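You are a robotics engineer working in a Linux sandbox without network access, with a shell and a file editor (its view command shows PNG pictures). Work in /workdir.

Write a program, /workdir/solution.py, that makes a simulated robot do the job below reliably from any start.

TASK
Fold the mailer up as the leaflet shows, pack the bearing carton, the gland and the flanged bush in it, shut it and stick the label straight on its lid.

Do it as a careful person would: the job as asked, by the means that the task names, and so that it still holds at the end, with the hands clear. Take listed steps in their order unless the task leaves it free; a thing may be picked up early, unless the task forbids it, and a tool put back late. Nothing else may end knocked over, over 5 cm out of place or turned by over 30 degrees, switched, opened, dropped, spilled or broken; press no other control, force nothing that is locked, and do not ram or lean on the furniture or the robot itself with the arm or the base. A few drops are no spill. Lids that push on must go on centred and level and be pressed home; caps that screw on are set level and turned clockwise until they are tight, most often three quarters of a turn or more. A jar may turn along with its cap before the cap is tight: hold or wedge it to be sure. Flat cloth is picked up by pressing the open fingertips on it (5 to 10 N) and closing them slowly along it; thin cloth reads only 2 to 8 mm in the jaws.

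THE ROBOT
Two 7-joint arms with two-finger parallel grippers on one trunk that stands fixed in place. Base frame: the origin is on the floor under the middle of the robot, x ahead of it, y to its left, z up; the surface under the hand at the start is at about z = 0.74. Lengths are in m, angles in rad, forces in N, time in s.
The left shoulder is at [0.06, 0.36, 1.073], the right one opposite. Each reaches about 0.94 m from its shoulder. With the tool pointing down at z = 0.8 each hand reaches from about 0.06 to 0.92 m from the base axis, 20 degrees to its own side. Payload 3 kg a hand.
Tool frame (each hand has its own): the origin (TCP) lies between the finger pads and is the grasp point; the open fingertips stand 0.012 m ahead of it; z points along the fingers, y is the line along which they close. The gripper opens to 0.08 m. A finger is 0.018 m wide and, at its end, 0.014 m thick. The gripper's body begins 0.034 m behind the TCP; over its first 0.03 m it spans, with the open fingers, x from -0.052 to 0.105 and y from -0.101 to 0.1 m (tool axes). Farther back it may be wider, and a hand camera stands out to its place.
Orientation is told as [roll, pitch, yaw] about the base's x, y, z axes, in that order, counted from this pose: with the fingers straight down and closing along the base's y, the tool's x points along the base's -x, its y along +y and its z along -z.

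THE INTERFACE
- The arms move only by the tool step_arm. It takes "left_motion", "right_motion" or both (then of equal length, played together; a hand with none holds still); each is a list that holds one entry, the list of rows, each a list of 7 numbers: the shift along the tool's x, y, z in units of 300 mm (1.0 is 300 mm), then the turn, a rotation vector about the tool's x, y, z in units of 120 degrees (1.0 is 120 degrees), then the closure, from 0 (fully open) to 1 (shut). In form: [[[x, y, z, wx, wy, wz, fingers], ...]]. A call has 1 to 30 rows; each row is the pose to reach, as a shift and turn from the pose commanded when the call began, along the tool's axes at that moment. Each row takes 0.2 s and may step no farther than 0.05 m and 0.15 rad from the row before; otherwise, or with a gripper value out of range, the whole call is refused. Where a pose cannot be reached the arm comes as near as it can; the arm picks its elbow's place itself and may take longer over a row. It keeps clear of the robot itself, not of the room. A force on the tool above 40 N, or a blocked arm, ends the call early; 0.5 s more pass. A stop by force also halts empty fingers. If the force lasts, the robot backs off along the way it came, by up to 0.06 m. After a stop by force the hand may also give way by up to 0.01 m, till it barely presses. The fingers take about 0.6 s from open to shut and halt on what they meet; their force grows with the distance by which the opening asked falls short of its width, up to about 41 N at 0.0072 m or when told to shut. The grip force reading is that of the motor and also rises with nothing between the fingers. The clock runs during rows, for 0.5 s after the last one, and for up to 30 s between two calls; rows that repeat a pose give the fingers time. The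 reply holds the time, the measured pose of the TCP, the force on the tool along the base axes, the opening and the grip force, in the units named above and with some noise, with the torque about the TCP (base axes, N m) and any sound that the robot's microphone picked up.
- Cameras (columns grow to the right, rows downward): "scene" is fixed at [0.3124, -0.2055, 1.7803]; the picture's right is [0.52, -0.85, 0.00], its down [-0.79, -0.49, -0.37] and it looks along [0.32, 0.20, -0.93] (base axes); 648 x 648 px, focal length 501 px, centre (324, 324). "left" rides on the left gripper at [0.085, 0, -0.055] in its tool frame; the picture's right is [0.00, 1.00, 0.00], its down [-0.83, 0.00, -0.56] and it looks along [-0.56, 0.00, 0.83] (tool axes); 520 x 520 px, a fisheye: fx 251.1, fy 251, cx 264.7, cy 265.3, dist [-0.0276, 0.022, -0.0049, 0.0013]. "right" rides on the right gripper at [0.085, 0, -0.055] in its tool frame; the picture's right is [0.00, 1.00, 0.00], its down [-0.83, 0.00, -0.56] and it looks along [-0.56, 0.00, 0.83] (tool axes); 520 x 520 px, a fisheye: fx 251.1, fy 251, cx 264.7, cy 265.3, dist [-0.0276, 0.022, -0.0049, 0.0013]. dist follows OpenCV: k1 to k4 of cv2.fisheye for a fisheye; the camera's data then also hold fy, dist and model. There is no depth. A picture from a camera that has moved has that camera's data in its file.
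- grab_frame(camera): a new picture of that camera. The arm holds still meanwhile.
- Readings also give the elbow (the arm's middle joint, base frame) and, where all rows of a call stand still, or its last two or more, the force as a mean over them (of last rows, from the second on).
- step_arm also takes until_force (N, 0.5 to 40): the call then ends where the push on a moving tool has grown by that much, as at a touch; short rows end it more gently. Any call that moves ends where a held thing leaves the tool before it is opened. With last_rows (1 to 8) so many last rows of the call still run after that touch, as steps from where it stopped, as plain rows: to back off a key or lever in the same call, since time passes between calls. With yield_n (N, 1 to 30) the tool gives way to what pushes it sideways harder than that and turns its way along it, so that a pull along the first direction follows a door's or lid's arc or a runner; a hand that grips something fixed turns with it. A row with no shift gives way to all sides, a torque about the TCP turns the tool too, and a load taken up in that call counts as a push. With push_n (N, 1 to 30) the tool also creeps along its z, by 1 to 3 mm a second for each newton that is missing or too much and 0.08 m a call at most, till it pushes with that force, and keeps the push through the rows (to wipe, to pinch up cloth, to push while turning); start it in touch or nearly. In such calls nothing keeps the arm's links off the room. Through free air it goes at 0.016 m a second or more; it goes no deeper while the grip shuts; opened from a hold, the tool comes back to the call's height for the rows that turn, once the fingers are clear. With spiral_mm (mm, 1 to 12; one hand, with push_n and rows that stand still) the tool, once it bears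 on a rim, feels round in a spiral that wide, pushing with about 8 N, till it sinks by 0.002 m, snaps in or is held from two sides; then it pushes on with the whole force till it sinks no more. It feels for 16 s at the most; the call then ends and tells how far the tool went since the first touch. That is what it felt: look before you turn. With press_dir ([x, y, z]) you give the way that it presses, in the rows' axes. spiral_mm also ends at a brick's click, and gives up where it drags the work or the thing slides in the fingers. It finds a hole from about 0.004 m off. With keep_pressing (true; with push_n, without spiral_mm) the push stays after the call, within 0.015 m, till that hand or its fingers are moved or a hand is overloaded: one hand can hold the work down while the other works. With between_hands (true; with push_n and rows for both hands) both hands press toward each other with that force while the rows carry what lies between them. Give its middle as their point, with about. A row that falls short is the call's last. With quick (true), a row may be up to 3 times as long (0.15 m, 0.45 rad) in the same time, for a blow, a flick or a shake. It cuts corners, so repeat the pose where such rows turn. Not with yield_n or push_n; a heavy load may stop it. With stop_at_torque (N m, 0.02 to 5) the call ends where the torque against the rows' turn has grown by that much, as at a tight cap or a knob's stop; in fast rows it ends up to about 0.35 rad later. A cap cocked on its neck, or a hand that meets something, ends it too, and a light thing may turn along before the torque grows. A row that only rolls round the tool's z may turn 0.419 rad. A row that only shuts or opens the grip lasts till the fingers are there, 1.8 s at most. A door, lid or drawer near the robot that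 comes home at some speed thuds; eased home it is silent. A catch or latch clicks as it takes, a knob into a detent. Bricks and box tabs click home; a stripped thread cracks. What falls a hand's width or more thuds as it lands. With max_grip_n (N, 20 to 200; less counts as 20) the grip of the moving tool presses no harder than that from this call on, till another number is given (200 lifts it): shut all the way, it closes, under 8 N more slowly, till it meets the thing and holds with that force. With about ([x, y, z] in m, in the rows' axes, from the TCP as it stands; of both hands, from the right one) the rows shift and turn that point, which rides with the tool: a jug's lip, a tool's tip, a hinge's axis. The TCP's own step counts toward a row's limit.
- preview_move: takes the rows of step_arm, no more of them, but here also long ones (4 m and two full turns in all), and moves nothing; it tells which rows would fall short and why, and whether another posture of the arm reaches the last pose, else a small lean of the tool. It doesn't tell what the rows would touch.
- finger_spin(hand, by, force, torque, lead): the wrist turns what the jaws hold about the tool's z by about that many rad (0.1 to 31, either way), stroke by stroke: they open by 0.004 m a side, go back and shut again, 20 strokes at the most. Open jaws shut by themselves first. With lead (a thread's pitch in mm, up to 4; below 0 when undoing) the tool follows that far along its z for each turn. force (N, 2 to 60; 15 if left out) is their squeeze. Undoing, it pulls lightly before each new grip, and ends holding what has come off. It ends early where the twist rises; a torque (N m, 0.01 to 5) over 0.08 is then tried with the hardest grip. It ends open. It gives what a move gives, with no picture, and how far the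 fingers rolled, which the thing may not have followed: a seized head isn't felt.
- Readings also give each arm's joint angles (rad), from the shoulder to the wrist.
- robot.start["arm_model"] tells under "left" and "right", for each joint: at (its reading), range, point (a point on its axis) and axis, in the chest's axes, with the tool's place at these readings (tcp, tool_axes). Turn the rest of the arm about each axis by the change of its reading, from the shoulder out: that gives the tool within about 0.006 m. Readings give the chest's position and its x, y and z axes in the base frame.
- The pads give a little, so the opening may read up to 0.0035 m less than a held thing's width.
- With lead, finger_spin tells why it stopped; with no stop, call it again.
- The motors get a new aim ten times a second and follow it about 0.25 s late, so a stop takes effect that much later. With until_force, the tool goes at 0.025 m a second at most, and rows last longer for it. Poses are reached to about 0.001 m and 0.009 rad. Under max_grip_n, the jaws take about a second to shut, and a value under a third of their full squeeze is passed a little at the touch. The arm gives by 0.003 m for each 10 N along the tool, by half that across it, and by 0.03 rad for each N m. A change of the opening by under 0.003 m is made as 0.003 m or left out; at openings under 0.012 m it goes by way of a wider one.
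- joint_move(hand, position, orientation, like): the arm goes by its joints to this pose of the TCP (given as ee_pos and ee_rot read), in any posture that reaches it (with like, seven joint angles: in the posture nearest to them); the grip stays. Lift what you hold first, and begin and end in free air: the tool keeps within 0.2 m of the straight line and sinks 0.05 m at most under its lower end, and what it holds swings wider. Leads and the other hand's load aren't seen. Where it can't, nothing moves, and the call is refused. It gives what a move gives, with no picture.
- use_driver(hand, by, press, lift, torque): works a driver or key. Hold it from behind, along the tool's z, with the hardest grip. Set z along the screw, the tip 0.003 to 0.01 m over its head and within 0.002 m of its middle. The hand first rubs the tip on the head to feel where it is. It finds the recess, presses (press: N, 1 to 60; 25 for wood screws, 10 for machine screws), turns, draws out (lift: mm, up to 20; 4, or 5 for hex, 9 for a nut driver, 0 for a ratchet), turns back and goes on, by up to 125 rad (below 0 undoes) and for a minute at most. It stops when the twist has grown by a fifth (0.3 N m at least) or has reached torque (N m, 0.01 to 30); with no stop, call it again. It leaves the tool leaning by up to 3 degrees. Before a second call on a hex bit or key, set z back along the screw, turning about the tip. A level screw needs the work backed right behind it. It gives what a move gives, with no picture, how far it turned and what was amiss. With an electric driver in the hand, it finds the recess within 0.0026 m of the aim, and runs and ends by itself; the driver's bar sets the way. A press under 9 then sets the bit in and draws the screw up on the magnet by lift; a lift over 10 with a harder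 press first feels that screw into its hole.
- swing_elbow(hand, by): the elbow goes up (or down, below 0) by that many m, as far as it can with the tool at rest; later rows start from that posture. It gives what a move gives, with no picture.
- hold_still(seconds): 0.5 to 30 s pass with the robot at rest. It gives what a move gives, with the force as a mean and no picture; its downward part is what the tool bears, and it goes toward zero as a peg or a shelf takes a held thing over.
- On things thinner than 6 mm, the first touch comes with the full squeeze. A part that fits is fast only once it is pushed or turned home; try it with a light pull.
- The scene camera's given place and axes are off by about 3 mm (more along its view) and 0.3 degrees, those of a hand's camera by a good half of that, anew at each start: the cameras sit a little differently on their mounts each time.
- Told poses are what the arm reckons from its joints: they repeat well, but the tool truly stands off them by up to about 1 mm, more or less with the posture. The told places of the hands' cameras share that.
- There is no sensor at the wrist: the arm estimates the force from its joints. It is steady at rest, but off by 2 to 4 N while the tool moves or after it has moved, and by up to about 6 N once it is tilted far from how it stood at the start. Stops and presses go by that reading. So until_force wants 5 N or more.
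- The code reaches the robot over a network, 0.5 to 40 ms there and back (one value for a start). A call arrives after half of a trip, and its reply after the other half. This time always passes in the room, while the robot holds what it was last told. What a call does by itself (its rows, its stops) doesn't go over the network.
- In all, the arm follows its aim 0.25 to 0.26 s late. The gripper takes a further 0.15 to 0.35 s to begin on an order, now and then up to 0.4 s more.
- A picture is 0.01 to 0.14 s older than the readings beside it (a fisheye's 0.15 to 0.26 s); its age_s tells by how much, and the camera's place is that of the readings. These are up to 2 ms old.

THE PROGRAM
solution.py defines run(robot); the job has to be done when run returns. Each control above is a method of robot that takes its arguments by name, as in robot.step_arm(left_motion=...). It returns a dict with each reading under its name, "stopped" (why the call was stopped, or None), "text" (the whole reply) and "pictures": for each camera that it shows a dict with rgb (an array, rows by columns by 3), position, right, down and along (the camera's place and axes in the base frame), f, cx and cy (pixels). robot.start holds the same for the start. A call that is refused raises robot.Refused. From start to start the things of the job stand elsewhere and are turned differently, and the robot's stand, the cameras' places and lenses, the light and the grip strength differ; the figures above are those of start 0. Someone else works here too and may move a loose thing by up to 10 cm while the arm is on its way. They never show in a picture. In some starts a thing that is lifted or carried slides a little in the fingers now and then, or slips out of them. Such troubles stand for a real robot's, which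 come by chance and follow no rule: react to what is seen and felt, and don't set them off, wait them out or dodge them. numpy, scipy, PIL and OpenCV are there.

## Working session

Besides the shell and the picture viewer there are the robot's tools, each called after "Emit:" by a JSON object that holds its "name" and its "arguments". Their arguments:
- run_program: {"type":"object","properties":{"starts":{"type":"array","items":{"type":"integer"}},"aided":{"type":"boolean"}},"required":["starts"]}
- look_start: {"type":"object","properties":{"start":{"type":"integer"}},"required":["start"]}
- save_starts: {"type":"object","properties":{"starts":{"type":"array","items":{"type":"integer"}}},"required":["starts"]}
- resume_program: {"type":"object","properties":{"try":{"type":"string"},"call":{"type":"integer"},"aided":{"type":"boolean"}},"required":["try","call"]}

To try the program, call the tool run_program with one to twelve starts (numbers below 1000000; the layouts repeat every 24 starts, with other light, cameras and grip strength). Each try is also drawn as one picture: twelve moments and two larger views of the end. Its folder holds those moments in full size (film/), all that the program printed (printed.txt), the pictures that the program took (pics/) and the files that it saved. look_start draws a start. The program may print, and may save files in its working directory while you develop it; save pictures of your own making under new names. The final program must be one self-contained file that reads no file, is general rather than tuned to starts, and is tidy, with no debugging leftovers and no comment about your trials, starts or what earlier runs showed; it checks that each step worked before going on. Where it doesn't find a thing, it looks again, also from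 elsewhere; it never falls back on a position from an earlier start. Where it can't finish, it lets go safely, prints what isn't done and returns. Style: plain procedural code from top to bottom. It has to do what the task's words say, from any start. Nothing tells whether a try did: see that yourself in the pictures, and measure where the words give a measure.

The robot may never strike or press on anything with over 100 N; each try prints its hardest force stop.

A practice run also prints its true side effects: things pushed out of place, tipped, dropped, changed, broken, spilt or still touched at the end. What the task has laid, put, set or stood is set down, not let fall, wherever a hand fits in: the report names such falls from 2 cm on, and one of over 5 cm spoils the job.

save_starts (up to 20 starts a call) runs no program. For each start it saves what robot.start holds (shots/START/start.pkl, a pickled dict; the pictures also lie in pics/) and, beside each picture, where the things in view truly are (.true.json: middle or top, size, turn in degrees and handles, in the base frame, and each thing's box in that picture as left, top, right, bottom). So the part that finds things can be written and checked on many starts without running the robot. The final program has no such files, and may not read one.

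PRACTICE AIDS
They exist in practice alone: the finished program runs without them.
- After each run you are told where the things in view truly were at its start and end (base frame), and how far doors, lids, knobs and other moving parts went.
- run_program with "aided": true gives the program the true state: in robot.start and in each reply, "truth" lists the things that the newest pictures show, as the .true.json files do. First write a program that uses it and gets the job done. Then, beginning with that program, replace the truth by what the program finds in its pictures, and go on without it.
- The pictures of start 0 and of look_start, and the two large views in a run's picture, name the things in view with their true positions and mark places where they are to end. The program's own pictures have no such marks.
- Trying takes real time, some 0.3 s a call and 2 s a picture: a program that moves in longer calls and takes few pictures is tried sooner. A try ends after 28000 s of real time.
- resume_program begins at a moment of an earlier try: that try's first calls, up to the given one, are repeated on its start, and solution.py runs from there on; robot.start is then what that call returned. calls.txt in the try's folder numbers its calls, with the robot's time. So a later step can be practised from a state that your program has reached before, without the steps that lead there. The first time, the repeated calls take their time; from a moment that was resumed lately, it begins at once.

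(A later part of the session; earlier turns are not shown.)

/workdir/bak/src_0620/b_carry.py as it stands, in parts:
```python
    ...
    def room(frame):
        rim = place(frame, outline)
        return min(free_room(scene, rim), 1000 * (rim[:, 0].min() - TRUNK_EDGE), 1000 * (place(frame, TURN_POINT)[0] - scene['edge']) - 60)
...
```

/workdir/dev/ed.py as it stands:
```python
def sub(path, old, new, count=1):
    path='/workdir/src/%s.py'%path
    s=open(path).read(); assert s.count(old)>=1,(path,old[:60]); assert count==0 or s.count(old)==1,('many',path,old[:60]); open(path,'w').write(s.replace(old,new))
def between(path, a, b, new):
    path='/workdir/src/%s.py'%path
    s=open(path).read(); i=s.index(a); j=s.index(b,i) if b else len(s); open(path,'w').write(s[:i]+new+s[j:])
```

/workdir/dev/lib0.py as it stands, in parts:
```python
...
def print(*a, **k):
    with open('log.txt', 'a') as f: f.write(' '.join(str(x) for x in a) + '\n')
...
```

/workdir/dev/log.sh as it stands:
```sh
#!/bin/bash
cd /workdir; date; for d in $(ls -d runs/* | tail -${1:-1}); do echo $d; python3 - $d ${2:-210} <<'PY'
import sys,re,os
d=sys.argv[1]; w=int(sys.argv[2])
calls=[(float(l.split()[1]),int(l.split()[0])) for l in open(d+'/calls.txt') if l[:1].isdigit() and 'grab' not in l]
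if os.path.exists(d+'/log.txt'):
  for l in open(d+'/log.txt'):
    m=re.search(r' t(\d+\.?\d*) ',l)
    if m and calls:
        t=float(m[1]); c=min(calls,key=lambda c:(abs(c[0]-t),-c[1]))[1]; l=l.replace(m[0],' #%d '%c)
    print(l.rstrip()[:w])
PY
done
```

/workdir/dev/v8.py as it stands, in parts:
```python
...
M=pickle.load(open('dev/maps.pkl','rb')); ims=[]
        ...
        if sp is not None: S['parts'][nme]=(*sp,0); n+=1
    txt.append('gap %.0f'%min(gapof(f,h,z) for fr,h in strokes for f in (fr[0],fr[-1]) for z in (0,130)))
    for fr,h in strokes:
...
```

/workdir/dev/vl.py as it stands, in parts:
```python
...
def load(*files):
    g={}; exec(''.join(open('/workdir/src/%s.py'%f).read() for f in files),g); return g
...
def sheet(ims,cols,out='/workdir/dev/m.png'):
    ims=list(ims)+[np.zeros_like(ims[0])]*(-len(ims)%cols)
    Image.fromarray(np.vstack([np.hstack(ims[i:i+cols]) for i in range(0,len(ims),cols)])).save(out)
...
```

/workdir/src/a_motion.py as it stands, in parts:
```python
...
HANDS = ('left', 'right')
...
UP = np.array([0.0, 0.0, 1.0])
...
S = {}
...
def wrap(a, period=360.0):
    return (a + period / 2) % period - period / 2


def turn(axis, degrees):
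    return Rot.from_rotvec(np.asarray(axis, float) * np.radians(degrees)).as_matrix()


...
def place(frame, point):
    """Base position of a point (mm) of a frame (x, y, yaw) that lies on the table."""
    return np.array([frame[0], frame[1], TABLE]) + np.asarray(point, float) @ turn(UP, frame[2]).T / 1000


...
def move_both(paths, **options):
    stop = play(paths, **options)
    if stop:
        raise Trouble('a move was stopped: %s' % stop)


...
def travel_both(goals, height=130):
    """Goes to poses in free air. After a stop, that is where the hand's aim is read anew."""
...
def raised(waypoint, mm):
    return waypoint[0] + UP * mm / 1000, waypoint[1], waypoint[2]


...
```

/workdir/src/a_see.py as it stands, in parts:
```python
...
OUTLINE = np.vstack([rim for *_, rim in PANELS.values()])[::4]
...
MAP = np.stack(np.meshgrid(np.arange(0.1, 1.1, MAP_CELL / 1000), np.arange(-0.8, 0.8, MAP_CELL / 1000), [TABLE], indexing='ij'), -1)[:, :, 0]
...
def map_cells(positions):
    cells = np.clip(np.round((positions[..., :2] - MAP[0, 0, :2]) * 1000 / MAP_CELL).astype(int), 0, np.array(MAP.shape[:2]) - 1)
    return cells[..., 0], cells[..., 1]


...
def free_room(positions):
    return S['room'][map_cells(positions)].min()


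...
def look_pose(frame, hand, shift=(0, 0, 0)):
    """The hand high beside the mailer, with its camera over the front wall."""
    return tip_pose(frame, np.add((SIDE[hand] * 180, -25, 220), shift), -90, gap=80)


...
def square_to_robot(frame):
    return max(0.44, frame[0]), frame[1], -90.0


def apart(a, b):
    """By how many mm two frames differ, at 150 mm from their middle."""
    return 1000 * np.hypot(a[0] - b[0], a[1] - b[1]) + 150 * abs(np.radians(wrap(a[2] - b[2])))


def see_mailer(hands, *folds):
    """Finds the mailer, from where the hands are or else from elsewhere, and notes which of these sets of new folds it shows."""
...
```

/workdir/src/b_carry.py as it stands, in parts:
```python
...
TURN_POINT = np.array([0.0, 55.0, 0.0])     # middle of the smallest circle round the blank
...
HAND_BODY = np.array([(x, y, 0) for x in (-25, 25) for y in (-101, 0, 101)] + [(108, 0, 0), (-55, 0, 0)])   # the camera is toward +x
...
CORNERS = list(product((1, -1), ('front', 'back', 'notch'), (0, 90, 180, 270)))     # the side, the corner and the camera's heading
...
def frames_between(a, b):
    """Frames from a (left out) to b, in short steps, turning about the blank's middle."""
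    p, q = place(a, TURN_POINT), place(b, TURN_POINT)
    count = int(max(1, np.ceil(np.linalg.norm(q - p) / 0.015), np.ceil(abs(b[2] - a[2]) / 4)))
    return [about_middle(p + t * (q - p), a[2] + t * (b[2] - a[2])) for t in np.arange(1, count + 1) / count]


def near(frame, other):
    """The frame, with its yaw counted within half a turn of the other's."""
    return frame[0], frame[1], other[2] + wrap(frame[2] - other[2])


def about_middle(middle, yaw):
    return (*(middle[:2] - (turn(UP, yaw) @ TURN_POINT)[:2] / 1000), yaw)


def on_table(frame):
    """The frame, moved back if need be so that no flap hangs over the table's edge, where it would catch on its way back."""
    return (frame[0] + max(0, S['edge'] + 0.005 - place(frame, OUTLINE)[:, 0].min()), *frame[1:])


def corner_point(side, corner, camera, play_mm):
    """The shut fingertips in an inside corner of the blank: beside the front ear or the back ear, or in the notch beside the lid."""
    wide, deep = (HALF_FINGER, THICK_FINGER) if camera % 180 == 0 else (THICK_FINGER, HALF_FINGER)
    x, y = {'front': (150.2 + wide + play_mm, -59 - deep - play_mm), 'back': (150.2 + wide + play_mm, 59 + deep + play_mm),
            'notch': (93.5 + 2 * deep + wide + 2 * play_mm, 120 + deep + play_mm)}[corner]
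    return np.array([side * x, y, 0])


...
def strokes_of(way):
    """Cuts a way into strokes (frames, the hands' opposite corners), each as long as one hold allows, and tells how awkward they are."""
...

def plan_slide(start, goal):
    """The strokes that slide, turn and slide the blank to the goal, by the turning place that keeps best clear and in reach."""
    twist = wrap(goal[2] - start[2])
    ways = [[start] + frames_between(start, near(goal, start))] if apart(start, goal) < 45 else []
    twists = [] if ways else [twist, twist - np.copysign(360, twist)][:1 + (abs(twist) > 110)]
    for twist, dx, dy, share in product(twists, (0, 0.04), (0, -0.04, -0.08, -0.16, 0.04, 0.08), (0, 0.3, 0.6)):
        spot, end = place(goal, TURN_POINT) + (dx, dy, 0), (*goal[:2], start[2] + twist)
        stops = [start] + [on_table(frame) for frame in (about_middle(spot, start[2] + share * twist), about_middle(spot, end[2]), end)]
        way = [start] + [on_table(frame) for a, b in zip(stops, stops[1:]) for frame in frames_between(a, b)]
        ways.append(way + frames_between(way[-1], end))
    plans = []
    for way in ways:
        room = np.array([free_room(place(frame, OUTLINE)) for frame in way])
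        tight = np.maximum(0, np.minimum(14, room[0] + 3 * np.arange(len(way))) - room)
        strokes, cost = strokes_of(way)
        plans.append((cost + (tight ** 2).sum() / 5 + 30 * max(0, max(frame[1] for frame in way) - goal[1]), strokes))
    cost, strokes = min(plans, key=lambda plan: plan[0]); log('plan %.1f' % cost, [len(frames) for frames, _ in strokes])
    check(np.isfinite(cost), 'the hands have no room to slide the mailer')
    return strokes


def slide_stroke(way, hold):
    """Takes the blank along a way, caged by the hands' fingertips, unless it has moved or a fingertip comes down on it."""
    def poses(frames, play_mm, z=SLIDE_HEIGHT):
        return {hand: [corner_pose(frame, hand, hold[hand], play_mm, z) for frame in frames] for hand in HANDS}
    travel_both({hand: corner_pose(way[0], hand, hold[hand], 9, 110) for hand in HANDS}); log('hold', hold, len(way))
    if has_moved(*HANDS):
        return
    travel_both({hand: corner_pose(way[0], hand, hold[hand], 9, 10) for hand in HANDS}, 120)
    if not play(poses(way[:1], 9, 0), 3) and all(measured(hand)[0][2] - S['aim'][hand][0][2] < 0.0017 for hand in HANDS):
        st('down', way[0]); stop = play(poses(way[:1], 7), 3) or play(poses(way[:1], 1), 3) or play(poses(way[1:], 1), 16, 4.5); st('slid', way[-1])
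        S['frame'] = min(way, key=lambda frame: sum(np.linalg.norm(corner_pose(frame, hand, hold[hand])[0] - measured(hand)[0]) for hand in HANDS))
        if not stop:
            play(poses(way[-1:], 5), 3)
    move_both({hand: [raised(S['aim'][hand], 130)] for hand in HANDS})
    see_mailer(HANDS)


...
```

Emit:
{"name": "run_program", "arguments": {"starts": [46,30,34,36], "aided": true}}

```text
start 46: the program ran to its end; ended at 13 s after 9 calls; force stops 0; side effects: none; picture: runs/098_start46/film.png
truly, at the start (base frame, m): mailer middle [0.638, 0.017, 0.741], turned 151.0 degrees; bearing carton middle [0.753, 0.386, 0.748], turned -136.0 degrees; mailer inside top [0.636, 0.013, 0.743], turned 151.0 degrees; gland middle [0.579, 0.36, 0.748], turned -62.0 degrees; flanged bush middle [0.793, 0.296, 0.749], turned 170.0 degrees; label middle [0.728, -0.354, 0.815], turned -82.0 degrees; mailer lid middle [0.551, -0.142, 0.741], turned to -0.0 degrees (shut 90.0, open 0.0); mailer back wall middle [0.594, -0.064, 0.741], turned to -0.0 degrees (shut 90.0, open 0.0); mailer right lid wing middle [0.453, -0.089, 0.741], turned to 0.0 degrees (shut 90.0, open 0.0); mailer right back ear middle [0.488, -0.004, 0.741], turned to 0.0 degrees (shut 90.0, open 0.0); mailer tuck flap middle [0.509, -0.218, 0.741], turned to -0.0 degrees (shut 90.0, open 0.0); mailer left lid wing middle [0.648, -0.196, 0.741], turned to 0.0 degrees (shut 90.0, open 0.0); mailer left back ear middle [0.701, -0.121, 0.741], turned to 0.0 degrees (shut 90.0, open 0.0); mailer right outer wall middle [0.523, 0.08, 0.741], turned to -0.0 degrees (shut 90.0, open 0.0); mailer right wall top middle [0.491, 0.097, 0.741], turned to -0.0 degrees (shut 90.0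, open 0.0); mailer left outer wall middle [0.753, -0.046, 0.741], turned to -0.0 degrees (shut 90.0, open 0.0)
truly, at the end (base frame, m): mailer middle [0.638, 0.017, 0.741], turned 151.0 degrees; bearing carton middle [0.753, 0.386, 0.748], turned -136.0 degrees; mailer inside top [0.636, 0.013, 0.743], turned 151.0 degrees; gland middle [0.579, 0.36, 0.748], turned -62.0 degrees; flanged bush middle [0.793, 0.296, 0.749], turned 170.0 degrees; label middle [0.728, -0.354, 0.815], turned -82.0 degrees; mailer left lid wing middle [0.648, -0.196, 0.741], turned to 0.0 degrees (shut 90.0, open 0.0); mailer right front ear middle [0.575, 0.154, 0.741], turned to -0.0 degrees (shut 90.0, open 0.0); mailer lid middle [0.551, -0.142, 0.741], turned to -0.0 degrees (shut 90.0, open 0.0); mailer left back ear middle [0.701, -0.121, 0.741], turned to 0.0 degrees (shut 90.0, open 0.0); mailer back wall middle [0.594, -0.064, 0.741], turned to -0.0 degrees (shut 90.0, open 0.0); mailer front wall middle [0.682, 0.097, 0.741], turned to 0.0 degrees (shut 90.0, open 0.0); mailer tuck flap middle [0.509, -0.218, 0.741], turned to -0.0 degrees (shut 90.0, open 0.0); mailer right outer wall middle [0.523, 0.08, 0.741], turned to -0.0 degrees (shut 90.0, open 0.0); mailer right wall top middle [0.491, 0.097, 0.741], turned to -0.0 degrees (shut 90.0, open 0.0); mailer right inner wall middle [0.461, 0.114, 0.741], turned to -0.0 degrees (shut 90.0, open 0.0)
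truly, parts that move: mailer lid turns from 90 (shut) to 0 (open) degrees: -0 at the start, -0 to -0 on the way, -0 at the end; mailer back wall turns from 90 (shut) to 0 (open) degrees: -0 at the start, -0 to -0 on the way, -0 at the end; mailer right lid wing turns from 90 (shut) to 0 (open) degrees: 0 at the start, 0 to 0 on the way, 0 at the end; mailer right back ear turns from 90 (shut) to 0 (open) degrees: 0 at the start, 0 to 0 on the way, 0 at the end; mailer tuck flap turns from 90 (shut) to 0 (open) degrees: -0 at the start, -0 to -0 on the way, -0 at the end; mailer left lid wing turns from 90 (shut) to 0 (open) degrees: 0 at the start, 0 to 0 on the way, 0 at the end; mailer left back ear turns from 90 (shut) to 0 (open) degrees: 0 at the start, 0 to 0 on the way, 0 at the end; mailer right outer wall turns from 90 (shut) to 0 (open) degrees: -0 at the start, -0 to -0 on the way, -0 at the end
Stopped, as the hands have no room to slide the mailer. Not done: raising the front wall, folding the mailer up, packing the parts, shutting the lid, sticking the label on.

start 30: the program ran to its end; ended at 113 s after 71 calls; force stops 0; side effects: none; picture: runs/098_start30/film.png
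truly, at the start (base frame, m): mailer middle [0.609, -0.037, 0.741], turned -23.0 degrees; bearing carton middle [0.514, 0.452, 0.748], turned -117.0 degrees; mailer inside top [0.611, -0.033, 0.743], turned -23.0 degrees; gland middle [0.641, 0.343, 0.748], turned -142.0 degrees; flanged bush middle [0.501, 0.259, 0.749], turned -94.0 degrees; label middle [0.665, -0.329, 0.815], turned -58.0 degrees; mailer left lid wing middle [0.577, 0.174, 0.741], turned to 0.0 degrees (shut 90.0, open 0.0); mailer right front ear middle [0.686, -0.167, 0.741], turned to -0.0 degrees (shut 90.0, open 0.0); mailer front wall middle [0.574, -0.121, 0.741], turned to 0.0 degrees (shut 90.0, open 0.0); label feeder middle [0.702, -0.307, 0.777], turned -58.0 degrees; mailer right outer wall middle [0.73, -0.088, 0.741], turned to -0.0 degrees (shut 90.0, open 0.0); mailer tuck flap middle [0.713, 0.21, 0.741], turned to -0.0 degrees (shut 90.0, open 0.0); mailer right wall top middle [0.763, -0.102, 0.741], turned to 0.0 degrees (shut 90.0, open 0.0); mailer right inner wall middle [0.795, -0.115, 0.741], turned to 0.0 degrees (shut 90.0, open 0.0); mailer right back ear middle [0.756, -0.001, 0.741], turned to 0.0 degrees (shut 90.0, open 0.0); mailer lid middle [0.68, 0.13, 0.741], turned to -0.0 degrees (shut 90.0, open 0.0)
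truly, at the end (base frame, m): mailer middle [0.55, 0.114, 0.742], turned -87.0 degrees; bearing carton middle [0.521, 0.54, 0.748], turned -69.0 degrees; mailer inside top [0.554, 0.115, 0.743], turned -87.0 degrees; gland middle [0.659, 0.36, 0.748], turned -150.0 degrees; flanged bush middle [0.505, 0.374, 0.749], turned -50.0 degrees; label middle [0.665, -0.329, 0.815], turned -58.0 degrees; mailer left inner wall middle [0.539, 0.316, 0.742], turned to 0.0 degrees (shut 90.0, open 0.0); mailer left wall top middle [0.541, 0.281, 0.742], turned to -0.0 degrees (shut 90.0, open 0.0); mailer left front ear middle [0.464, 0.231, 0.765], turned to 0.2 degrees (shut 90.0, open 0.0); mailer left outer wall middle [0.543, 0.245, 0.742], turned to -0.0 degrees (shut 90.0, open 0.0); label feeder middle [0.702, -0.307, 0.777], turned -58.0 degrees; mailer left back ear middle [0.634, 0.24, 0.742], turned to 0.1 degrees (shut 90.0, open 0.0); mailer front wall middle [0.47, 0.11, 0.766], turned to 48.3 degrees (shut 90.0, open 0.0); mailer left lid wing middle [0.726, 0.235, 0.742], turned to 0.1 degrees (shut 90.0, open 0.0); mailer right inner wall middle [0.56, -0.087, 0.742], turned to 0.0 degrees (shut 90.0, open 0.0); mailer back wall middle [0.641, 0.119, 0.742], turned to -0.0 degrees (shut 90.0, open 0.0)
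truly, parts that move: mailer left lid wing turns from 90 (shut) to 0 (open) degrees: 0 at the start, 0 to 0.1 on the way, 0.1 at the end; mailer right front ear turns from 90 (shut) to 0 (open) degrees: -0 at the start, -0 to -0 on the way, 0 at the end; mailer front wall turns from 90 (shut) to 0 (open) degrees: 0 at the start, 0 to 89.1 on the way, 48.3 at the end; mailer right outer wall turns from 90 (shut) to 0 (open) degrees: -0 at the start, -0 to 1 on the way, 0.4 at the end; mailer tuck flap turns from 90 (shut) to 0 (open) degrees: -0 at the start, -0 to -0 on the way, -0 at the end; mailer right wall top turns from 90 (shut) to 0 (open) degrees: 0 at the start, 0 to 0 on the way, 0 at the end; mailer right inner wall turns from 90 (shut) to 0 (open) degrees: 0 at the start, 0 to 0 on the way, 0 at the end; mailer right back ear turns from 90 (shut) to 0 (open) degrees: 0 at the start, 0 to 1 on the way, 1 at the end
The mailer is folded, packed, shut and labelled.

start 34: the program ran to its end; ended at 80 s after 54 calls; force stops 0; side effects: none; picture: runs/098_start34/film.png
truly, at the start (base frame, m): mailer middle [0.598, 0.052, 0.741], turned 69.0 degrees; bearing carton middle [0.684, 0.399, 0.748], turned 124.0 degrees; mailer inside top [0.595, 0.053, 0.743], turned 69.0 degrees; gland middle [0.498, 0.497, 0.748], turned 115.0 degrees; flanged bush middle [0.555, 0.431, 0.749], turned 17.0 degrees; label middle [0.514, -0.318, 0.815], turned -64.0 degrees; mailer left front ear middle [0.64, -0.094, 0.741], turned to -0.0 degrees (shut 90.0, open 0.0); mailer front wall middle [0.684, 0.02, 0.741], turned to 0.0 degrees (shut 90.0, open 0.0); mailer left outer wall middle [0.552, -0.071, 0.741], turned to -0.0 degrees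 (shut 90.0, open 0.0); mailer left wall top middle [0.54, -0.104, 0.741], turned to 0.0 degrees (shut 90.0, open 0.0); mailer left back ear middle [0.471, -0.03, 0.741], turned to 0.0 degrees (shut 90.0, open 0.0); mailer left inner wall middle [0.527, -0.137, 0.741], turned to 0.0 degrees (shut 90.0, open 0.0); mailer back wall middle [0.512, 0.084, 0.741], turned to -0.0 degrees (shut 90.0, open 0.0); mailer right front ear middle [0.725, 0.133, 0.741], turned to -0.0 degrees (shut 90.0, open 0.0); mailer right lid wing middle [0.467, 0.22, 0.741], turned to 0.0 degrees (shut 90.0, open 0.0); mailer right outer wall middle [0.644, 0.174, 0.741], turned to -0.0 degrees (shut 90.0, open 0.0)
truly, at the end (base frame, m): mailer middle [0.651, 0.167, 0.742], turned 178.0 degrees; bearing carton middle [0.679, 0.44, 0.748], turned 97.0 degrees; mailer inside top [0.651, 0.163, 0.743], turned 178.0 degrees; gland middle [0.5, 0.559, 0.748], turned 115.0 degrees; flanged bush middle [0.555, 0.431, 0.749], turned 17.0 degrees; label middle [0.514, -0.318, 0.815], turned -64.0 degrees; mailer left back ear middle [0.769, 0.073, 0.742], turned to 0.0 degrees (shut 90.0, open 0.0); mailer right back ear middle [0.526, 0.082, 0.742], turned to 0.3 degrees (shut 90.0, open 0.0); mailer right lid wing middle [0.533, -0.011, 0.742], turned to 0.2 degrees (shut 90.0, open 0.0); mailer left lid wing middle [0.755, -0.019, 0.742], turned to 0.0 degrees (shut 90.0, open 0.0); mailer back wall middle [0.647, 0.076, 0.742], turned to 0.0 degrees (shut 90.0, open 0.0); mailer lid middle [0.644, -0.014, 0.741], turned to 0.0 degrees (shut 90.0, open 0.0); mailer left outer wall middle [0.782, 0.163, 0.742], turned to 0.0 degrees (shut 90.0, open 0.0); mailer right outer wall middle [0.52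, 0.172, 0.742], turned to 0.1 degrees (shut 90.0, open 0.0); mailer right wall top middle [0.484, 0.173, 0.742], turned to 0.0 degrees (shut 90.0, open 0.0); mailer left wall top middle [0.817, 0.161, 0.742], turned to 0.0 degrees (shut 90.0, open 0.0)
truly, parts that move: mailer left front ear turns from 90 (shut) to 0 (open) degrees: -0 at the start, -0 to -0 on the way, -0 at the end; mailer front wall turns from 90 (shut) to 0 (open) degrees: 0 at the start, 0 to 0 on the way, 0 at the end; mailer left outer wall turns from 90 (shut) to 0 (open) degrees: -0 at the start, -0 to -0 on the way, 0 at the end; mailer left wall top turns from 90 (shut) to 0 (open) degrees: 0 at the start, 0 to 0 on the way, 0 at the end; mailer left back ear turns from 90 (shut) to 0 (open) degrees: 0 at the start, 0 to 0.3 on the way, 0 at the end; mailer left inner wall turns from 90 (shut) to 0 (open) degrees: 0 at the start, 0 to 0 on the way, 0 at the end; mailer back wall turns from 90 (shut) to 0 (open) degrees: -0 at the start, -0 to -0 on the way, 0 at the end; mailer right front ear turns from 90 (shut) to 0 (open) degrees: -0 at the start, -0 to -0 on the way, -0 at the end
Stopped, as a move was stopped: out of reach. Not done: raising the front wall, folding the mailer up, packing the parts, shutting the lid, sticking the label on.

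start 36: the program ran to its end; ended at 94 s after 66 calls; force stops 0; side effects: none; picture: runs/098_start36/film.png
truly, at the start (base frame, m): mailer middle [0.598, -0.088, 0.741], turned 118.0 degrees; bearing carton middle [0.499, 0.232, 0.748], turned -119.0 degrees; mailer inside top [0.595, -0.09, 0.743], turned 118.0 degrees; gland middle [0.769, 0.194, 0.748], turned 0.0 degrees; flanged bush middle [0.595, 0.238, 0.749], turned 178.0 degrees; label middle [0.578, -0.388, 0.815], turned -89.0 degrees; mailer right inner wall middle [0.502, 0.09, 0.741], turned to 0.0 degrees (shut 90.0, open 0.0); mailer right front ear middle [0.62, 0.061, 0.741], turned to -0.0 degrees (shut 90.0, open 0.0); mailer right wall top middle [0.519, 0.059, 0.741], turned to 0.0 degrees (shut 90.0, open 0.0); mailer right outer wall middle [0.536, 0.027, 0.741], turned to -0.0 degrees (shut 90.0, open 0.0); mailer back wall middle [0.518, -0.132, 0.741], turned to -0.0 degrees (shut 90.0, open 0.0); mailer left back ear middle [0.576, -0.238, 0.741], turned to 0.0 degrees (shut 90.0, open 0.0); mailer left lid wing middle [0.491, -0.272, 0.741], turned to 0.0 degrees (shut 90.0, open 0.0); mailer lid middle [0.439, -0.174, 0.741], turned to -0.0 degrees (shut 90.0, open 0.0); mailer left outer wall middle [0.66, -0.204, 0.741], turned to -0.0 degrees (shut 90.0, open 0.0); mailer tuck flap middle [0.363, -0.215, 0.741], turned to -0.0 degrees (shut 90.0, open 0.0)
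truly, at the end (base frame, m): mailer middle [0.633, -0.021, 0.742], turned -154.0 degrees; bearing carton middle [0.682, 0.34, 0.748], turned -92.0 degrees; mailer inside top [0.635, -0.024, 0.743], turned -154.0 degrees; gland middle [0.781, 0.32, 0.748], turned 27.0 degrees; flanged bush middle [0.595, 0.238, 0.749], turned 178.0 degrees; label middle [0.578, -0.388, 0.815], turned -89.0 degrees; mailer right front ear middle [0.485, 0.007, 0.742], turned to 0.0 degrees (shut 90.0, open 0.0); mailer left back ear middle [0.782, -0.048, 0.742], turned to 0.0 degrees (shut 90.0, open 0.0); mailer right outer wall middle [0.516, -0.078, 0.742], turned to -0.0 degrees (shut 90.0, open 0.0); mailer back wall middle [0.674, -0.103, 0.742], turned to -0.0 degrees (shut 90.0, open 0.0); mailer left outer wall middle [0.751, 0.037, 0.742], turned to -0.0 degrees (shut 90.0, open 0.0); mailer right wall top middle [0.483, -0.094, 0.742], turned to 0.1 degrees (shut 90.0, open 0.0); mailer front wall middle [0.593, 0.061, 0.742], turned to 0.0 degrees (shut 90.0, open 0.0); mailer left lid wing middle [0.813, -0.135, 0.742], turned to 0.1 degrees (shut 90.0, open 0.0); mailer left wall top middle [0.783, 0.053, 0.742], turned to 0.0 degrees (shut 90.0, open 0.0); mailer right inner wall middle [0.452, -0.109, 0.742], turned to 0.0 degrees (shut 90.0, open 0.0)
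truly, parts that move: mailer right inner wall turns from 90 (shut) to 0 (open) degrees: 0 at the start, 0 to 0 on the way, 0 at the end; mailer right front ear turns from 90 (shut) to 0 (open) degrees: -0 at the start, -0 to -0 on the way, 0 at the end; mailer right wall top turns from 90 (shut) to 0 (open) degrees: 0 at the start, 0 to 0.1 on the way, 0.1 at the end; mailer right outer wall turns from 90 (shut) to 0 (open) degrees: -0 at the start, -0 to -0 on the way, -0 at the end; mailer back wall turns from 90 (shut) to 0 (open) degrees: -0 at the start, -0 to -0 on the way, -0 at the end; mailer left back ear turns from 90 (shut) to 0 (open) degrees: 0 at the start, 0 to 0.1 on the way, 0 at the end; mailer left lid wing turns from 90 (shut) to 0 (open) degrees: 0 at the start, 0 to 0.1 on the way, 0.1 at the end; mailer lid turns from 90 (shut) to 0 (open) degrees: -0 at the start, -0 to -0 on the way, -0 at the end
Stopped, as a move was stopped: out of reach. Not done: raising the front wall, folding the mailer up, packing the parts, shutting the lid, sticking the label on.
```

```bash
cd /workdir && dev/log.sh 4 330 | grep -vE "^v[0-9]+ (bearing|gland|flanged|label)|^(gripped|parked)"
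```

```text
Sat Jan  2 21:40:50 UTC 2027
runs/098_start30
v01 lrlr #6 fit 0 err(0.2 0.3 -0.1) moved 0.7
== STAGE done, 5 left #6 M(-0.2 -0.3 0.1)
edge 0.402 work [  0.52   0.12 -90.  ] from [  0.609  -0.037 -22.98 ]
plan 20.4 [27]
hold {'left': (-1, 'front', 180), 'right': (1, 'back', 270)} 27
v10 lr #38 fit 0 err(0.2 0.1 0.2) moved 0.6
down #42 L(-167.4 -81.7 12.9) F(1 -2 4) g0.0 R(173.6 74.1 13.9) F(0 0 1) g0.0 M(-0.2 -0.2 0.1)
slid #46 L(-160.3 -74.2 13.3) F(-2 0 -0) g0.2 R(164.9 69.4 13.3) F(0 0 1) g0.0 M(0.7 4.6 -1.4)
v11 lr #49 fit 0 err(-0.7 0.5 -0.2) moved 8.2
v12 lr #53 fit 0 err(-0.6 0.0 -0.2) moved 1.3
beside #58 L(-45.4 20.1 17.8) F(-2 -7 17) g0.0 R(75.8 -87.5 7.0) F(-1 1 1) g79.7 M(0.7 -0.5 0.2)
pinched #62 L(-45.0 22.8 17.8) F(-0 -1 15) g0.0 R(74.6 -91.9 51.6) F(-1 4 3) g2.7 M(1.9 4.5 2.6)
upright #64 L(-179.6 -20.4 231.9) F(2 1 -1) g80.1 R(73.9 -56.8 66.4) F(-3 3 11) g2.7 M(4.2 6.8 0.7) tilt1
drawn #65 L(-180.0 -25.1 231.9) F(1 1 -1) g80.1 R(74.4 -59.0 66.4) F(-1 -3 10) g2.6 M(6.6 1.9 -0.3)
v13 l #67 fit 1/110 err(-0.9 0.3 -0.0) moved 7.7
== STAGE done, 4 left #67 M(0.9 -0.3 0.0)
runs/098_start34
v01 lrlr #7 fit 0 err(0.7 -0.8 -0.0) moved 1.2
== STAGE done, 5 left #7 M(-0.7 0.8 0.0)
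edge 0.402 work [  0.52   0.16 -90.  ] from [5.9900e-01 5.2000e-02 6.9364e+01]
plan 27.8 [29, 30]
hold {'left': (1, 'notch', 0), 'right': (-1, 'notch', 90)} 29
v10 lr #39 fit 0 err(0.4 -0.5 0.0) moved 1.1
down #43 L(148.5 143.0 12.2) F(2 -0 2) g0.0 R(-143.0 137.7 12.0) F(0 1 0) g0.0 M(-0.7 0.8 0.0)
slid #47 L(132.6 134.4 13.7) F(1 -2 -1) g0.0 R(-124.5 129.5 15.4) F(-1 -0 1) g0.0 M(0.4 -0.6 0.1)
v11 lr #50 fit 0 err(-0.0 -0.2 -0.1) moved 7.8
STOP out of reach ['r as the arm can: row 2 (row 2: the arm would meet the other arm; short by 0.027 m and 0.105 rad)', 'ar as the arm can: row 2 (row 2: the arm would meet the other arm; short by 0.012 m and 0.07 rad)'] [[0.745, 0.284, -0.117, 2.234, 0.058, 0.627, 0.529], [0.11, 1.117, 0.761, 1.065, -0.906, 1.077, -0.585]]
TROUBLE a move was stopped: out of reach
trouble #53 L(142.9 133.6 143.3) F(-0 -3 -2) g0.0 R(-115.0 128.6 146.0) F(-1 1 -1) g0.0 M(0.0 0.2 0.1)
runs/098_start36
v01 lrlr #7 fit 0 err(-0.1 0.2 0.1) moved 0.4
== STAGE done, 5 left #7 M(0.1 -0.2 -0.1)
edge 0.402 work [  0.52   0.09 -90.  ] from [ 5.98000e-01 -8.80000e-02  1.18374e+02]
plan 505.4 [11, 21, 12, 19]
hold {'left': (1, 'back', 90), 'right': (-1, 'front', 90)} 11
v10 lr #38 fit 0 err(0.2 -0.2 0.1) moved 0.4
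down #42 L(173.2 77.0 12.5) F(0 0 2) g0.0 R(-173.2 -77.2 12.3) F(-1 -0 -2) g0.0 M(0.2 -0.2 -0.1)
slid #45 L(165.7 68.7 13.4) F(0 -0 -1) g0.0 R(-165.4 -66.7 15.1) F(-2 -1 -0) g0.0 M(0.2 4.9 -2.0)
v11 lr #48 fit 0 err(0.5 -0.4 0.2) moved 9.9
hold {'left': (1, 'front', 0), 'right': (-1, 'back', 0)} 21
v12 lr #52 fit 0 err(-1.4 0.0 0.0) moved 1.2
down #56 L(167.7 -81.7 12.6) F(0 -1 -0) g0.0 R(-168.7 82.3 12.5) F(-2 -1 0) g0.0 M(-0.5 0.4 -0.2)
slid #59 L(159.9 -74.6 13.3) F(-1 -1 -0) g0.0 R(-157.2 73.7 15.8) F(-1 -0 -0) g0.0 M(0.2 -0.2 -0.1)
v13 lr #62 fit 0 err(0.1 0.3 0.2) moved 0.6
STOP out of reach ['r as the arm can: row 3 (row 3: the arm would meet the other arm; short by 0.014 m and 0.0 rad)'] [[0.857, 0.347, -0.183, 2.145, 0.105, 0.661, 1.056], [0.134, 0.785, 0.349, 1.508, -0.353, 0.695, 0.157]]
TROUBLE a move was stopped: out of reach
trouble #65 L(103.5 -78.9 141.3) F(-1 1 -0) g0.0 R(-87.5 78.6 141.6) F(0 -0 -1) g0.0 M(-0.0 -0.2 -0.1)
runs/098_start46
v01 lrlr #6 fit 0 err(-0.7 0.2 -0.1) moved 1.0
== STAGE done, 5 left #6 M(0.7 -0.2 0.1)
edge 0.452 work [  0.57   0.09 -90.  ] from [6.38000e-01 1.60000e-02 1.51175e+02]
plan inf [15]
TROUBLE the hands have no room to slide the mailer
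trouble #6 L(107.3 -149.7 231.7) F(-0 1 1) g80.0 R(-66.1 165.1 232.0) F(-0 0 0) g80.0 M(0.7 -0.2 0.1)
```

```bash
cd /workdir && cat > dev/v10.py <<'E'
exec(open('/workdir/dev/vl.py').read())
def real(run):
    f=open('runs/%s/aims.pkl'%run,'rb'); k=None
    while True:
        try: t,p,a=pickle.load(f)
        except EOFError: break
        if 'edge' in a and k is None and a.get('todo'): k=a
    S.update(k); S['room']=np.load('runs/%s/room.npy'%run).astype(np.float32)
if __name__=='__main__':
  ims=[]
  for run,yaws in (('098_start46',range(150,226,4)),('098_start36',range(130,226,4))):
    real(run); print(run)
    for y in np.arange(0.22,-0.16,-0.02):
        row=''
        for yaw in yaws:
            F=on_table(about_middle(np.array([0.3,y]),yaw)); 
            hands=np.array([[corner_point(*corner, 4), *(corner_point(*corner, 4) + HAND_BODY @ turn(UP, corner[2]).T)] for corner in CORNERS])
            st_,c=strokes_of([F,F]); r=free_room(place(F,OUTLINE))
            row+=' %s%s'%('..' if not st_ else ('L' if st_[0][1]['left'][0]<0 else 'R')+str(min(9,int(c-6))),' ' if r>10 else '*' if r>0 else '#')
        print('%5.2f'%y,row)
    print('     ',*['%3d'%a for a in yaws])
    im=np.zeros((*MAP.shape[:2],3),np.uint8); im[S['room']>0]=(150,120,80); im[MAP[...,0]<S['edge']]=90; im[map_cells(place(S['frame'],OUTLINE))]=(60,60,255); ims.append(im[::-1,::-1])
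  sheet(ims,2)
E
python3 dev/v10.py
```

```text
098_start46
 0.22  R2# R5# ..# ..# ..# ..# ..# L5# L4# L1# L0# L0* L0  L0* L0# L0# L0# L0# L0#
 0.20  R1# R3# R5# ..# ..# ..# ..# L5# L3# L2# L0# L0# L0# L0* L0* L0# L0# L0# L0#
 0.18  R0# R2# R4# ..# ..# ..# L6# L4# L3# L1# L0# L0# L0# L0# L0* L0# L0# L0# L0#
 0.16  R0# R1# R3# R5# ..# ..# ..# L3# L1# L1# L0# L0# L0# L0# L0# L0* L0# L0# L0#
 0.14  R0# R0# R2# R4# R6# ..# ..# ..# L1# ..# ..# L0# L0# L0# L0# L0# L0* L0* L0*
 0.12  R0* R0# R1# R3# R6# ..# ..# ..# ..# ..# L0# L0# L0# L0# L0# L0# L0# L0* L0*
 0.10  R0* R0# R0# R2# R5# R7# ..# ..# ..# ..# ..# L0# L0# L0# L0# L0# L0# L0# L0 
 0.08  R0  R0* R0# R2# R4# R7# R9# ..# ..# ..# ..# ..# L0# L0# L0# L0# L0# L0* L0 
 0.06  R0  R0* R0# R1# R3# R6# R8# ..# ..# ..# ..# ..# ..# L0# L0# L0# L0# L0* L0 
 0.04  R0  R0* R0# R1# R3# R5# R8# ..# ..# ..# ..# ..# ..# L0# L0# L0# L0* L0  L0 
 0.02  R0  R0  R1* R1# R2# R5# ..# ..# ..# ..# ..# ..# L0# L0# L0# L0# L0* L0  L0 
 0.00  R0  R0  R1* R2# R3# R4# ..# ..# ..# ..# ..# ..# L0# L0# L0# L0* L0* L0  L0 
-0.02  R0  R0  R1* R2* R3# ..# ..# ..# ..# ..# ..# L2# L0# L0# L0* L0* L0  L0  L0 
-0.04  R0  R0  R1  R2* R3* R5# ..# ..# ..# ..# L4# L2# L1# L0* L0* L0* L0* L0  L0 
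-0.06  R0  R0  R0  R2  R3# R4# R5# ..# ..# ..# L4# L3# L2# L0# L0# L0# L0# L0# L0#
-0.08  R0  R0  R0  R1* R2# R4# R5# R5# ..# ..# L5# L4# L3# L1# L0# L0# L0# L0# L0#
-0.10  ..# ..# R0# R1# R2# R3# R4# R5# ..# ..# ..# L5# L3# L2# L0# L0# L0# L0# L0#
-0.12  ..# ..# ..# ..# R1# R2# R3# R4# R5# ..# ..# ..# L4# L3# L1# L0# L0# L0# L0#
-0.14  ..# ..# ..# ..# ..# ..# R4# R3# R4# R5# ..# ..# L5# L3# L2# L0# L0# L0# L0#
      150 154 158 162 166 170 174 178 182 186 190 194 198 202 206 210 214 218 222
098_start36
 0.22  R0# R0# R0# R0# R0# R0# R0# R2# R3# R5# ..# L4# L3  L2  L1  L0  L0  L0  L0* L0# L0# L0# L0# L0#
 0.20  R0# R0# R0# R0# R0# R0# R0# R0# R2# R4# ..# L3# L2# L1* L0  L0  L0  L0  L0* L0# L0# L0# L0# L0#
 0.18  R0# R0# R0# R0# R0# R0# R0# R0# R1# R3# R5# L3# L2# L1# L0# L0  L0  L0  L0  L0* L0# L0# L0# L0#
 0.16  R0# R0# R0# R0* R0# R0# R0# R0# R0# R2# L3# L2# L1# L0# L0# L0# L0* L0  L0  L0* L0* L0# L0# L0#
 0.14  R0# R0# R0# R0* R0* R0# R0# R0# R0# R1# L3# L2# L1# L0# L0# L0# L0# L0* L0  L0  L0* L0* L0# L0#
 0.12  R0# R0# R0* R0  R0* R0# R0# R0# R0# R0# R2# L1# L0# L0# L0# L0# L0# L0# L0# L0  L0  L0* L0* L0*
 0.10  R0* R0* R0  R0  R0  R0* R0# R0# R0# R1# R2# R4# L0# L0# L0# L0# L0# L0# L0# L0# L0  L0  L0* L0 
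 0.08  R0* R0  R0  R0  R0  R0  R0# R0# R0# R1# R2# R3# R5# L0# L0# L0# L0# L0# L0# L0# L0# L0* L0  L0 
 0.06  R0  R0  R0  R0  R0  R0  R0* R0# R0# R1# R2# R3# ..# L7# L0# L0# L0# L0# L0# L0# L0# L0# L0  L0 
 0.04  R0  R0  R0  R0  R0  R0  R0  R0# R0# R2# R3# R3# R5# L8# L8# L0# L0# L0# L0# L0# L0# L0# L0* L0 
 0.02  R0  R0  R0  R0  R0  R0  R0  R0* R0# R1# R2# R3# R4# R5# ..# ..# ..# L0# L0# L0# L0# L0# L0* L0 
 0.00  R0  R0  R0  R0  R0  R0  R0  R0* R0# R0# R1# R2# R3# R4# ..# ..# ..# ..# L0# L0# L0# L0* L0  L0 
-0.02  R0  R0  R0  R0  R0  R0  R0  R0  R0* R0# R0# R1# R2# R3# R5# ..# ..# L0# L0# L0# L0* L0  L0  L0 
-0.04  R0  R0  R0  R0  R0  R0  R0  R0  R0  R0* R0* R0# R1# R2# R4# R5# L0# L0# L0* L0* L0* L0  L0  L0 
-0.06  R0  R0  R0  R0  R0  R0  R0  R0  R0  R0  R0* R0* R0* L1* R3# L0* L0* L0* L0# L0* L0* L0  L0  L0 
-0.08  R0  R0  R0  R0  R0  R0  R0* R0# R0# R0# R0# R0# R0* R1* L1# L0# L0# L0# L0# L0* L0# L0* L0  L0 
-0.10  R0  R0  R0  R0  R0* R0# R0# R0# R0# R0# R0# R0# R0# R0# R1# L1# L0# L0# L0# L0# L0* L0* L0* L0 
-0.12  R2# R2# R2# R2# R0# R0# R0# R0# R0# R0# R0# R0# R0# R0# R0# R1# L0# L0# L0# L0# L0# L0# L0# L0#
-0.14  R2# R2# R1# R2# R3# R0# R0# R0# R0# R0# R0# R0# R0# R0# R0# R1# L1# L0# L0# L0# L0# L0# L0# L0#
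      130 134 138 142 146 150 154 158 162 166 170 174 178 182 186 190 194 198 202 206 210 214 218 222
```

View /workdir/dev/m.png

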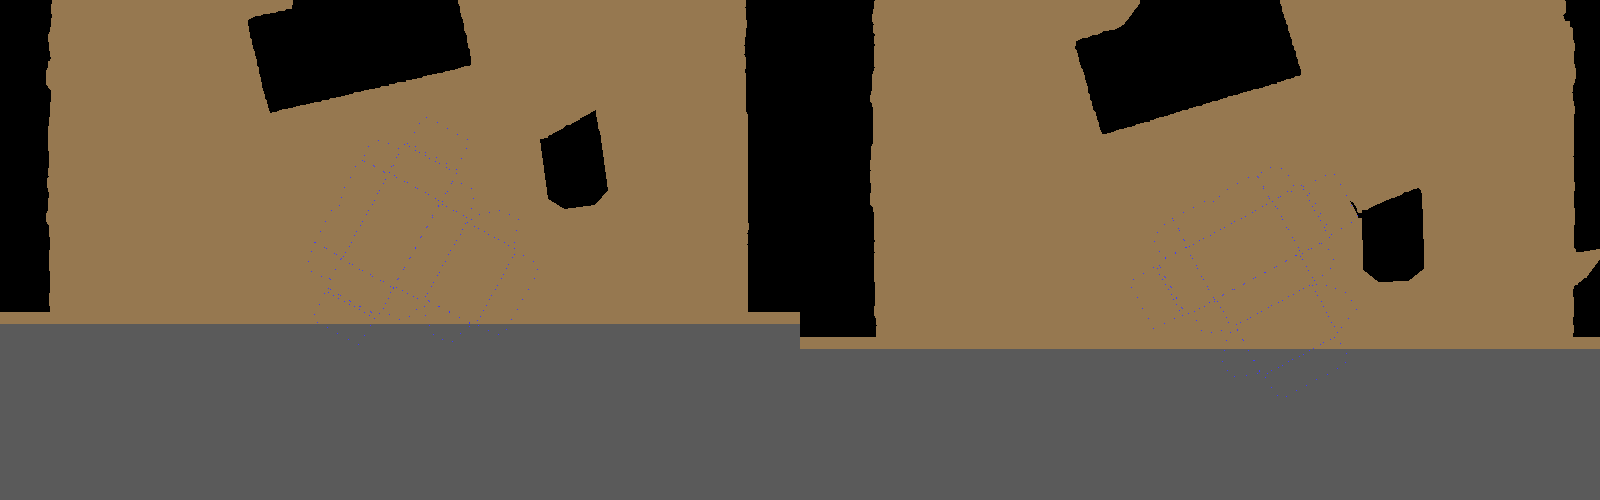

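```bash
cd /workdir && python3 - <<'E'
import sys; sys.path.insert(0,'dev')
from ed import *
between('b_carry','def on_table(frame):','def corner_point','''def on_table(frame, overhang):
    """The frame, moved back so that the blank overhangs the table's edge by no more than that: a whole flap would droop and catch."""
    return (frame[0] + max(0, S['edge'] - overhang - place(frame, OUTLINE)[:, 0].min()), *frame[1:])


''')
between('b_carry','def plan_slide(start, goal):','    cost, strokes = min(plans','''def ways_between(start, goal):
    """Ways that slide, turn and slide the blank to the goal, each with how far it lets the blank overhang."""
    twist = wrap(goal[2] - start[2])
    if apart(start, goal) < 45:
        return [([start] + frames_between(start, near(goal, start)), 0)]
    twists, ways = [twist, twist - np.copysign(360, twist)][:1 + (abs(twist) > 140)], []
    for twist, overhang, aside, share in product(twists, (0, 0.016, 0.032), (-0.18, -0.13, -0.08, -0.04, 0, 0.04, 0.08), (0, 0.3, 0.6)):
        spot, end = place(goal, TURN_POINT) + (0, aside, 0), (*goal[:2], start[2] + twist)
        stops = [start] + [on_table(frame, overhang) for frame in (about_middle(spot, start[2] + share * twist), about_middle(spot, end[2]), end)]
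        way = [start] + [on_table(frame, overhang) for a, b in zip(stops, stops[1:]) for frame in frames_between(a, b)]
        way = [start] + [frame for a, b in zip(way, way[1:] + [end]) for frame in (frames_between(a, b) if apart(a, b) > 32 else [b])]
        ways.append((way, overhang))
    return ways


def plan_slide(start, goal):
    """The strokes along that way to the goal which keeps best clear and in reach."""
    plans = []
    for way, overhang in ways_between(start, goal):
        room = np.array([free_room(place(frame, OUTLINE)) for frame in way])
        tight = np.maximum(0, np.minimum(16, room[0] + 3 * np.arange(len(way))) - room)
        strokes, cost = strokes_of(way)
        plans.append((cost + (tight ** 2).sum() / 5 + 200 * overhang + 30 * max(0, max(frame[1] for frame in way) - goal[1]), strokes))
''')
sub('b_carry',"""    move_both({hand: [raised(S['aim'][hand], 130)] for hand in HANDS})
    see_mailer(HANDS)
""","""    move_both({hand: [raised(S['aim'][hand], 60)] for hand in HANDS})
    travel_both({hand: (*look_pose(square_to_robot(S['frame']), hand)[:2], 0) for hand in HANDS}, 130)
    see_mailer(HANDS)
""")
s=open('dev/v8.py').read()
s=s.replace("ims=[]\nfor s,m","ims=[]\nimport v10\nfor r in ('098_start46','098_start36','098_start34','098_start30'):\n    v10.real(r); M[r[-2:]+'r']={k:v10.S[k] for k in ('edge','room','frame','parts','label')}\nfor s,m",1)
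s=s.replace("    txt.append('gap","    txt.append('over %.0f'%(1000*max(S['edge']-place(f,OUTLINE)[:,0].min() for f in way[8:-3] or way)))\n    0 and txt.append('gap")
open('dev/v8.py','w').write(s)
E
python3 dev/v8.py
```

```text
0 edge 0.35 turn   25 work 0.480 0.09 room0 36 low 36 workroom 104 parks 2 far 0.560 0.3s plan 6.2 [18] over 0
1 edge 0.30 turn  -82 work 0.480 0.09 room0 2 low 2 workroom 52 parks 3 far 0.674 0.5s plan 9.1 [31] over 0
2 edge 0.35 turn   16 work 0.480 0.09 room0 2 low 2 workroom 50 parks 3 far 0.560 0.3s plan 6.1 [10] over 18
3 edge 0.30 turn  -12 work 0.470 0.09 room0 62 low 46 workroom 18 parks 3 far 0.492 0.4s plan 6.1 [15] over 0
4 edge 0.25 turn    1 work 0.465 0.09 room0 7 low 7 workroom 20 parks 3 far 0.541 0.4s plan 6.0 [17] over 0
5 edge 0.40 turn  172 work 0.520 0.10 room0 3 low 3 workroom 70 parks 2 far 0.817 1.1s plan 34.5 [26, 26] over 32
6 edge 0.40 turn  -67 work 0.515 0.12 room0 40 low 40 workroom 81 parks 2 far 0.797 0.4s plan 18.7 [23] over 16
7 edge 0.30 turn   65 work 0.480 0.09 room0 80 low 56 workroom 27 parks 3 far 0.732 0.5s plan 10.8 [30] over 16
8 edge 0.25 turn   -6 work 0.470 0.09 room0 104 low 99 workroom 18 parks 3 far 0.548 0.4s plan 6.0 [13] over 0
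9 edge 0.20 turn  -14 work 0.385 0.09 room0 27 low 27 workroom 20 parks 2 far 0.509 0.3s plan 6.1 [16] over 0
10 edge 0.40 turn  201 work 0.515 0.16 room0 41 low 24 workroom 95 parks 2 far 0.776 1.1s plan 24.2 [34, 33] over 0
11 edge 0.40 turn   68 work 0.515 0.09 room0 68 low 54 workroom 105 parks 1 far 0.715 0.4s plan 8.3 [23] over 0
12 edge 0.40 turn -208 work 0.515 0.09 room0 10 low 10 workroom 34 parks 3 far 0.791 1.4s plan 28.8 [40, 36] over 32
13 edge 0.30 turn  167 work 0.480 0.09 room0 18 low 18 workroom 67 parks 3 far 0.771 1.2s plan 19.7 [31, 21] over 0
14 edge 0.25 turn   28 work 0.450 0.09 room0 100 low 75 workroom 16 parks 3 far 0.625 0.4s plan 6.3 [22] over 0
15 edge 0.40 turn   30 work 0.515 0.09 room0 2 low 2 workroom 82 parks 3 far 0.671 0.4s plan 6.4 [25] over 0
16 edge 0.35 turn   76 work 0.480 0.09 room0 39 low 39 workroom 82 parks 3 far 0.707 0.5s plan 8.5 [25] over 0
17 edge 0.30 turn -155 work 0.480 0.11 room0 92 low 57 workroom 56 parks 3 far 0.731 1.2s plan 19.0 [30, 20] over 0
18 edge 0.40 turn   30 work 0.515 0.09 room0 10 low 10 workroom 48 parks 2 far 0.741 0.3s plan 6.3 [22] over -0
19 edge 0.30 turn   30 work 0.480 0.09 room0 65 low 65 workroom 32 parks 3 far 0.733 0.4s plan 8.2 [22] over 0
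20 edge 0.30 turn   -7 work 0.480 0.11 room0 68 low 59 workroom 25 parks 3 far 0.463 0.3s plan 6.0 [11] over 18
21 edge 0.35 turn  135 work 0.480 0.09 room0 108 low 32 workroom 82 parks 3 far 0.765 0.7s plan 18.4 [25, 30] over 0
22 edge 0.45 turn  119 work 0.565 0.09 room0 73 low 66 workroom 129 parks 2 far 0.822 0.5s plan 29.2 [7, 29] over 32
23 edge 0.25 turn  -22 work 0.480 0.10 room0 46 low 46 workroom 21 parks 3 far 0.572 0.4s plan 6.3 [23] over 0
46r edge 0.45 turn  119 work 0.570 0.09 room0 73 low 19 workroom 32 parks 1 far 0.822 0.5s plan 34.1 [8, 21, 11] over 32
36r edge 0.40 turn  152 work 0.520 0.09 room0 2 low -2 workroom 24 parks 2 far 0.815 1.2s plan 51.8 [15, 24, 16] over 32
34r edge 0.40 turn  201 work 0.520 0.16 room0 40 low 24 workroom 91 parks 1 far 0.778 1.0s plan 24.2 [34, 33] over 0
30r edge 0.40 turn  -67 work 0.520 0.12 room0 38 low 38 workroom 78 parks 2 far 0.798 0.4s plan 19.0 [23] over 16
```

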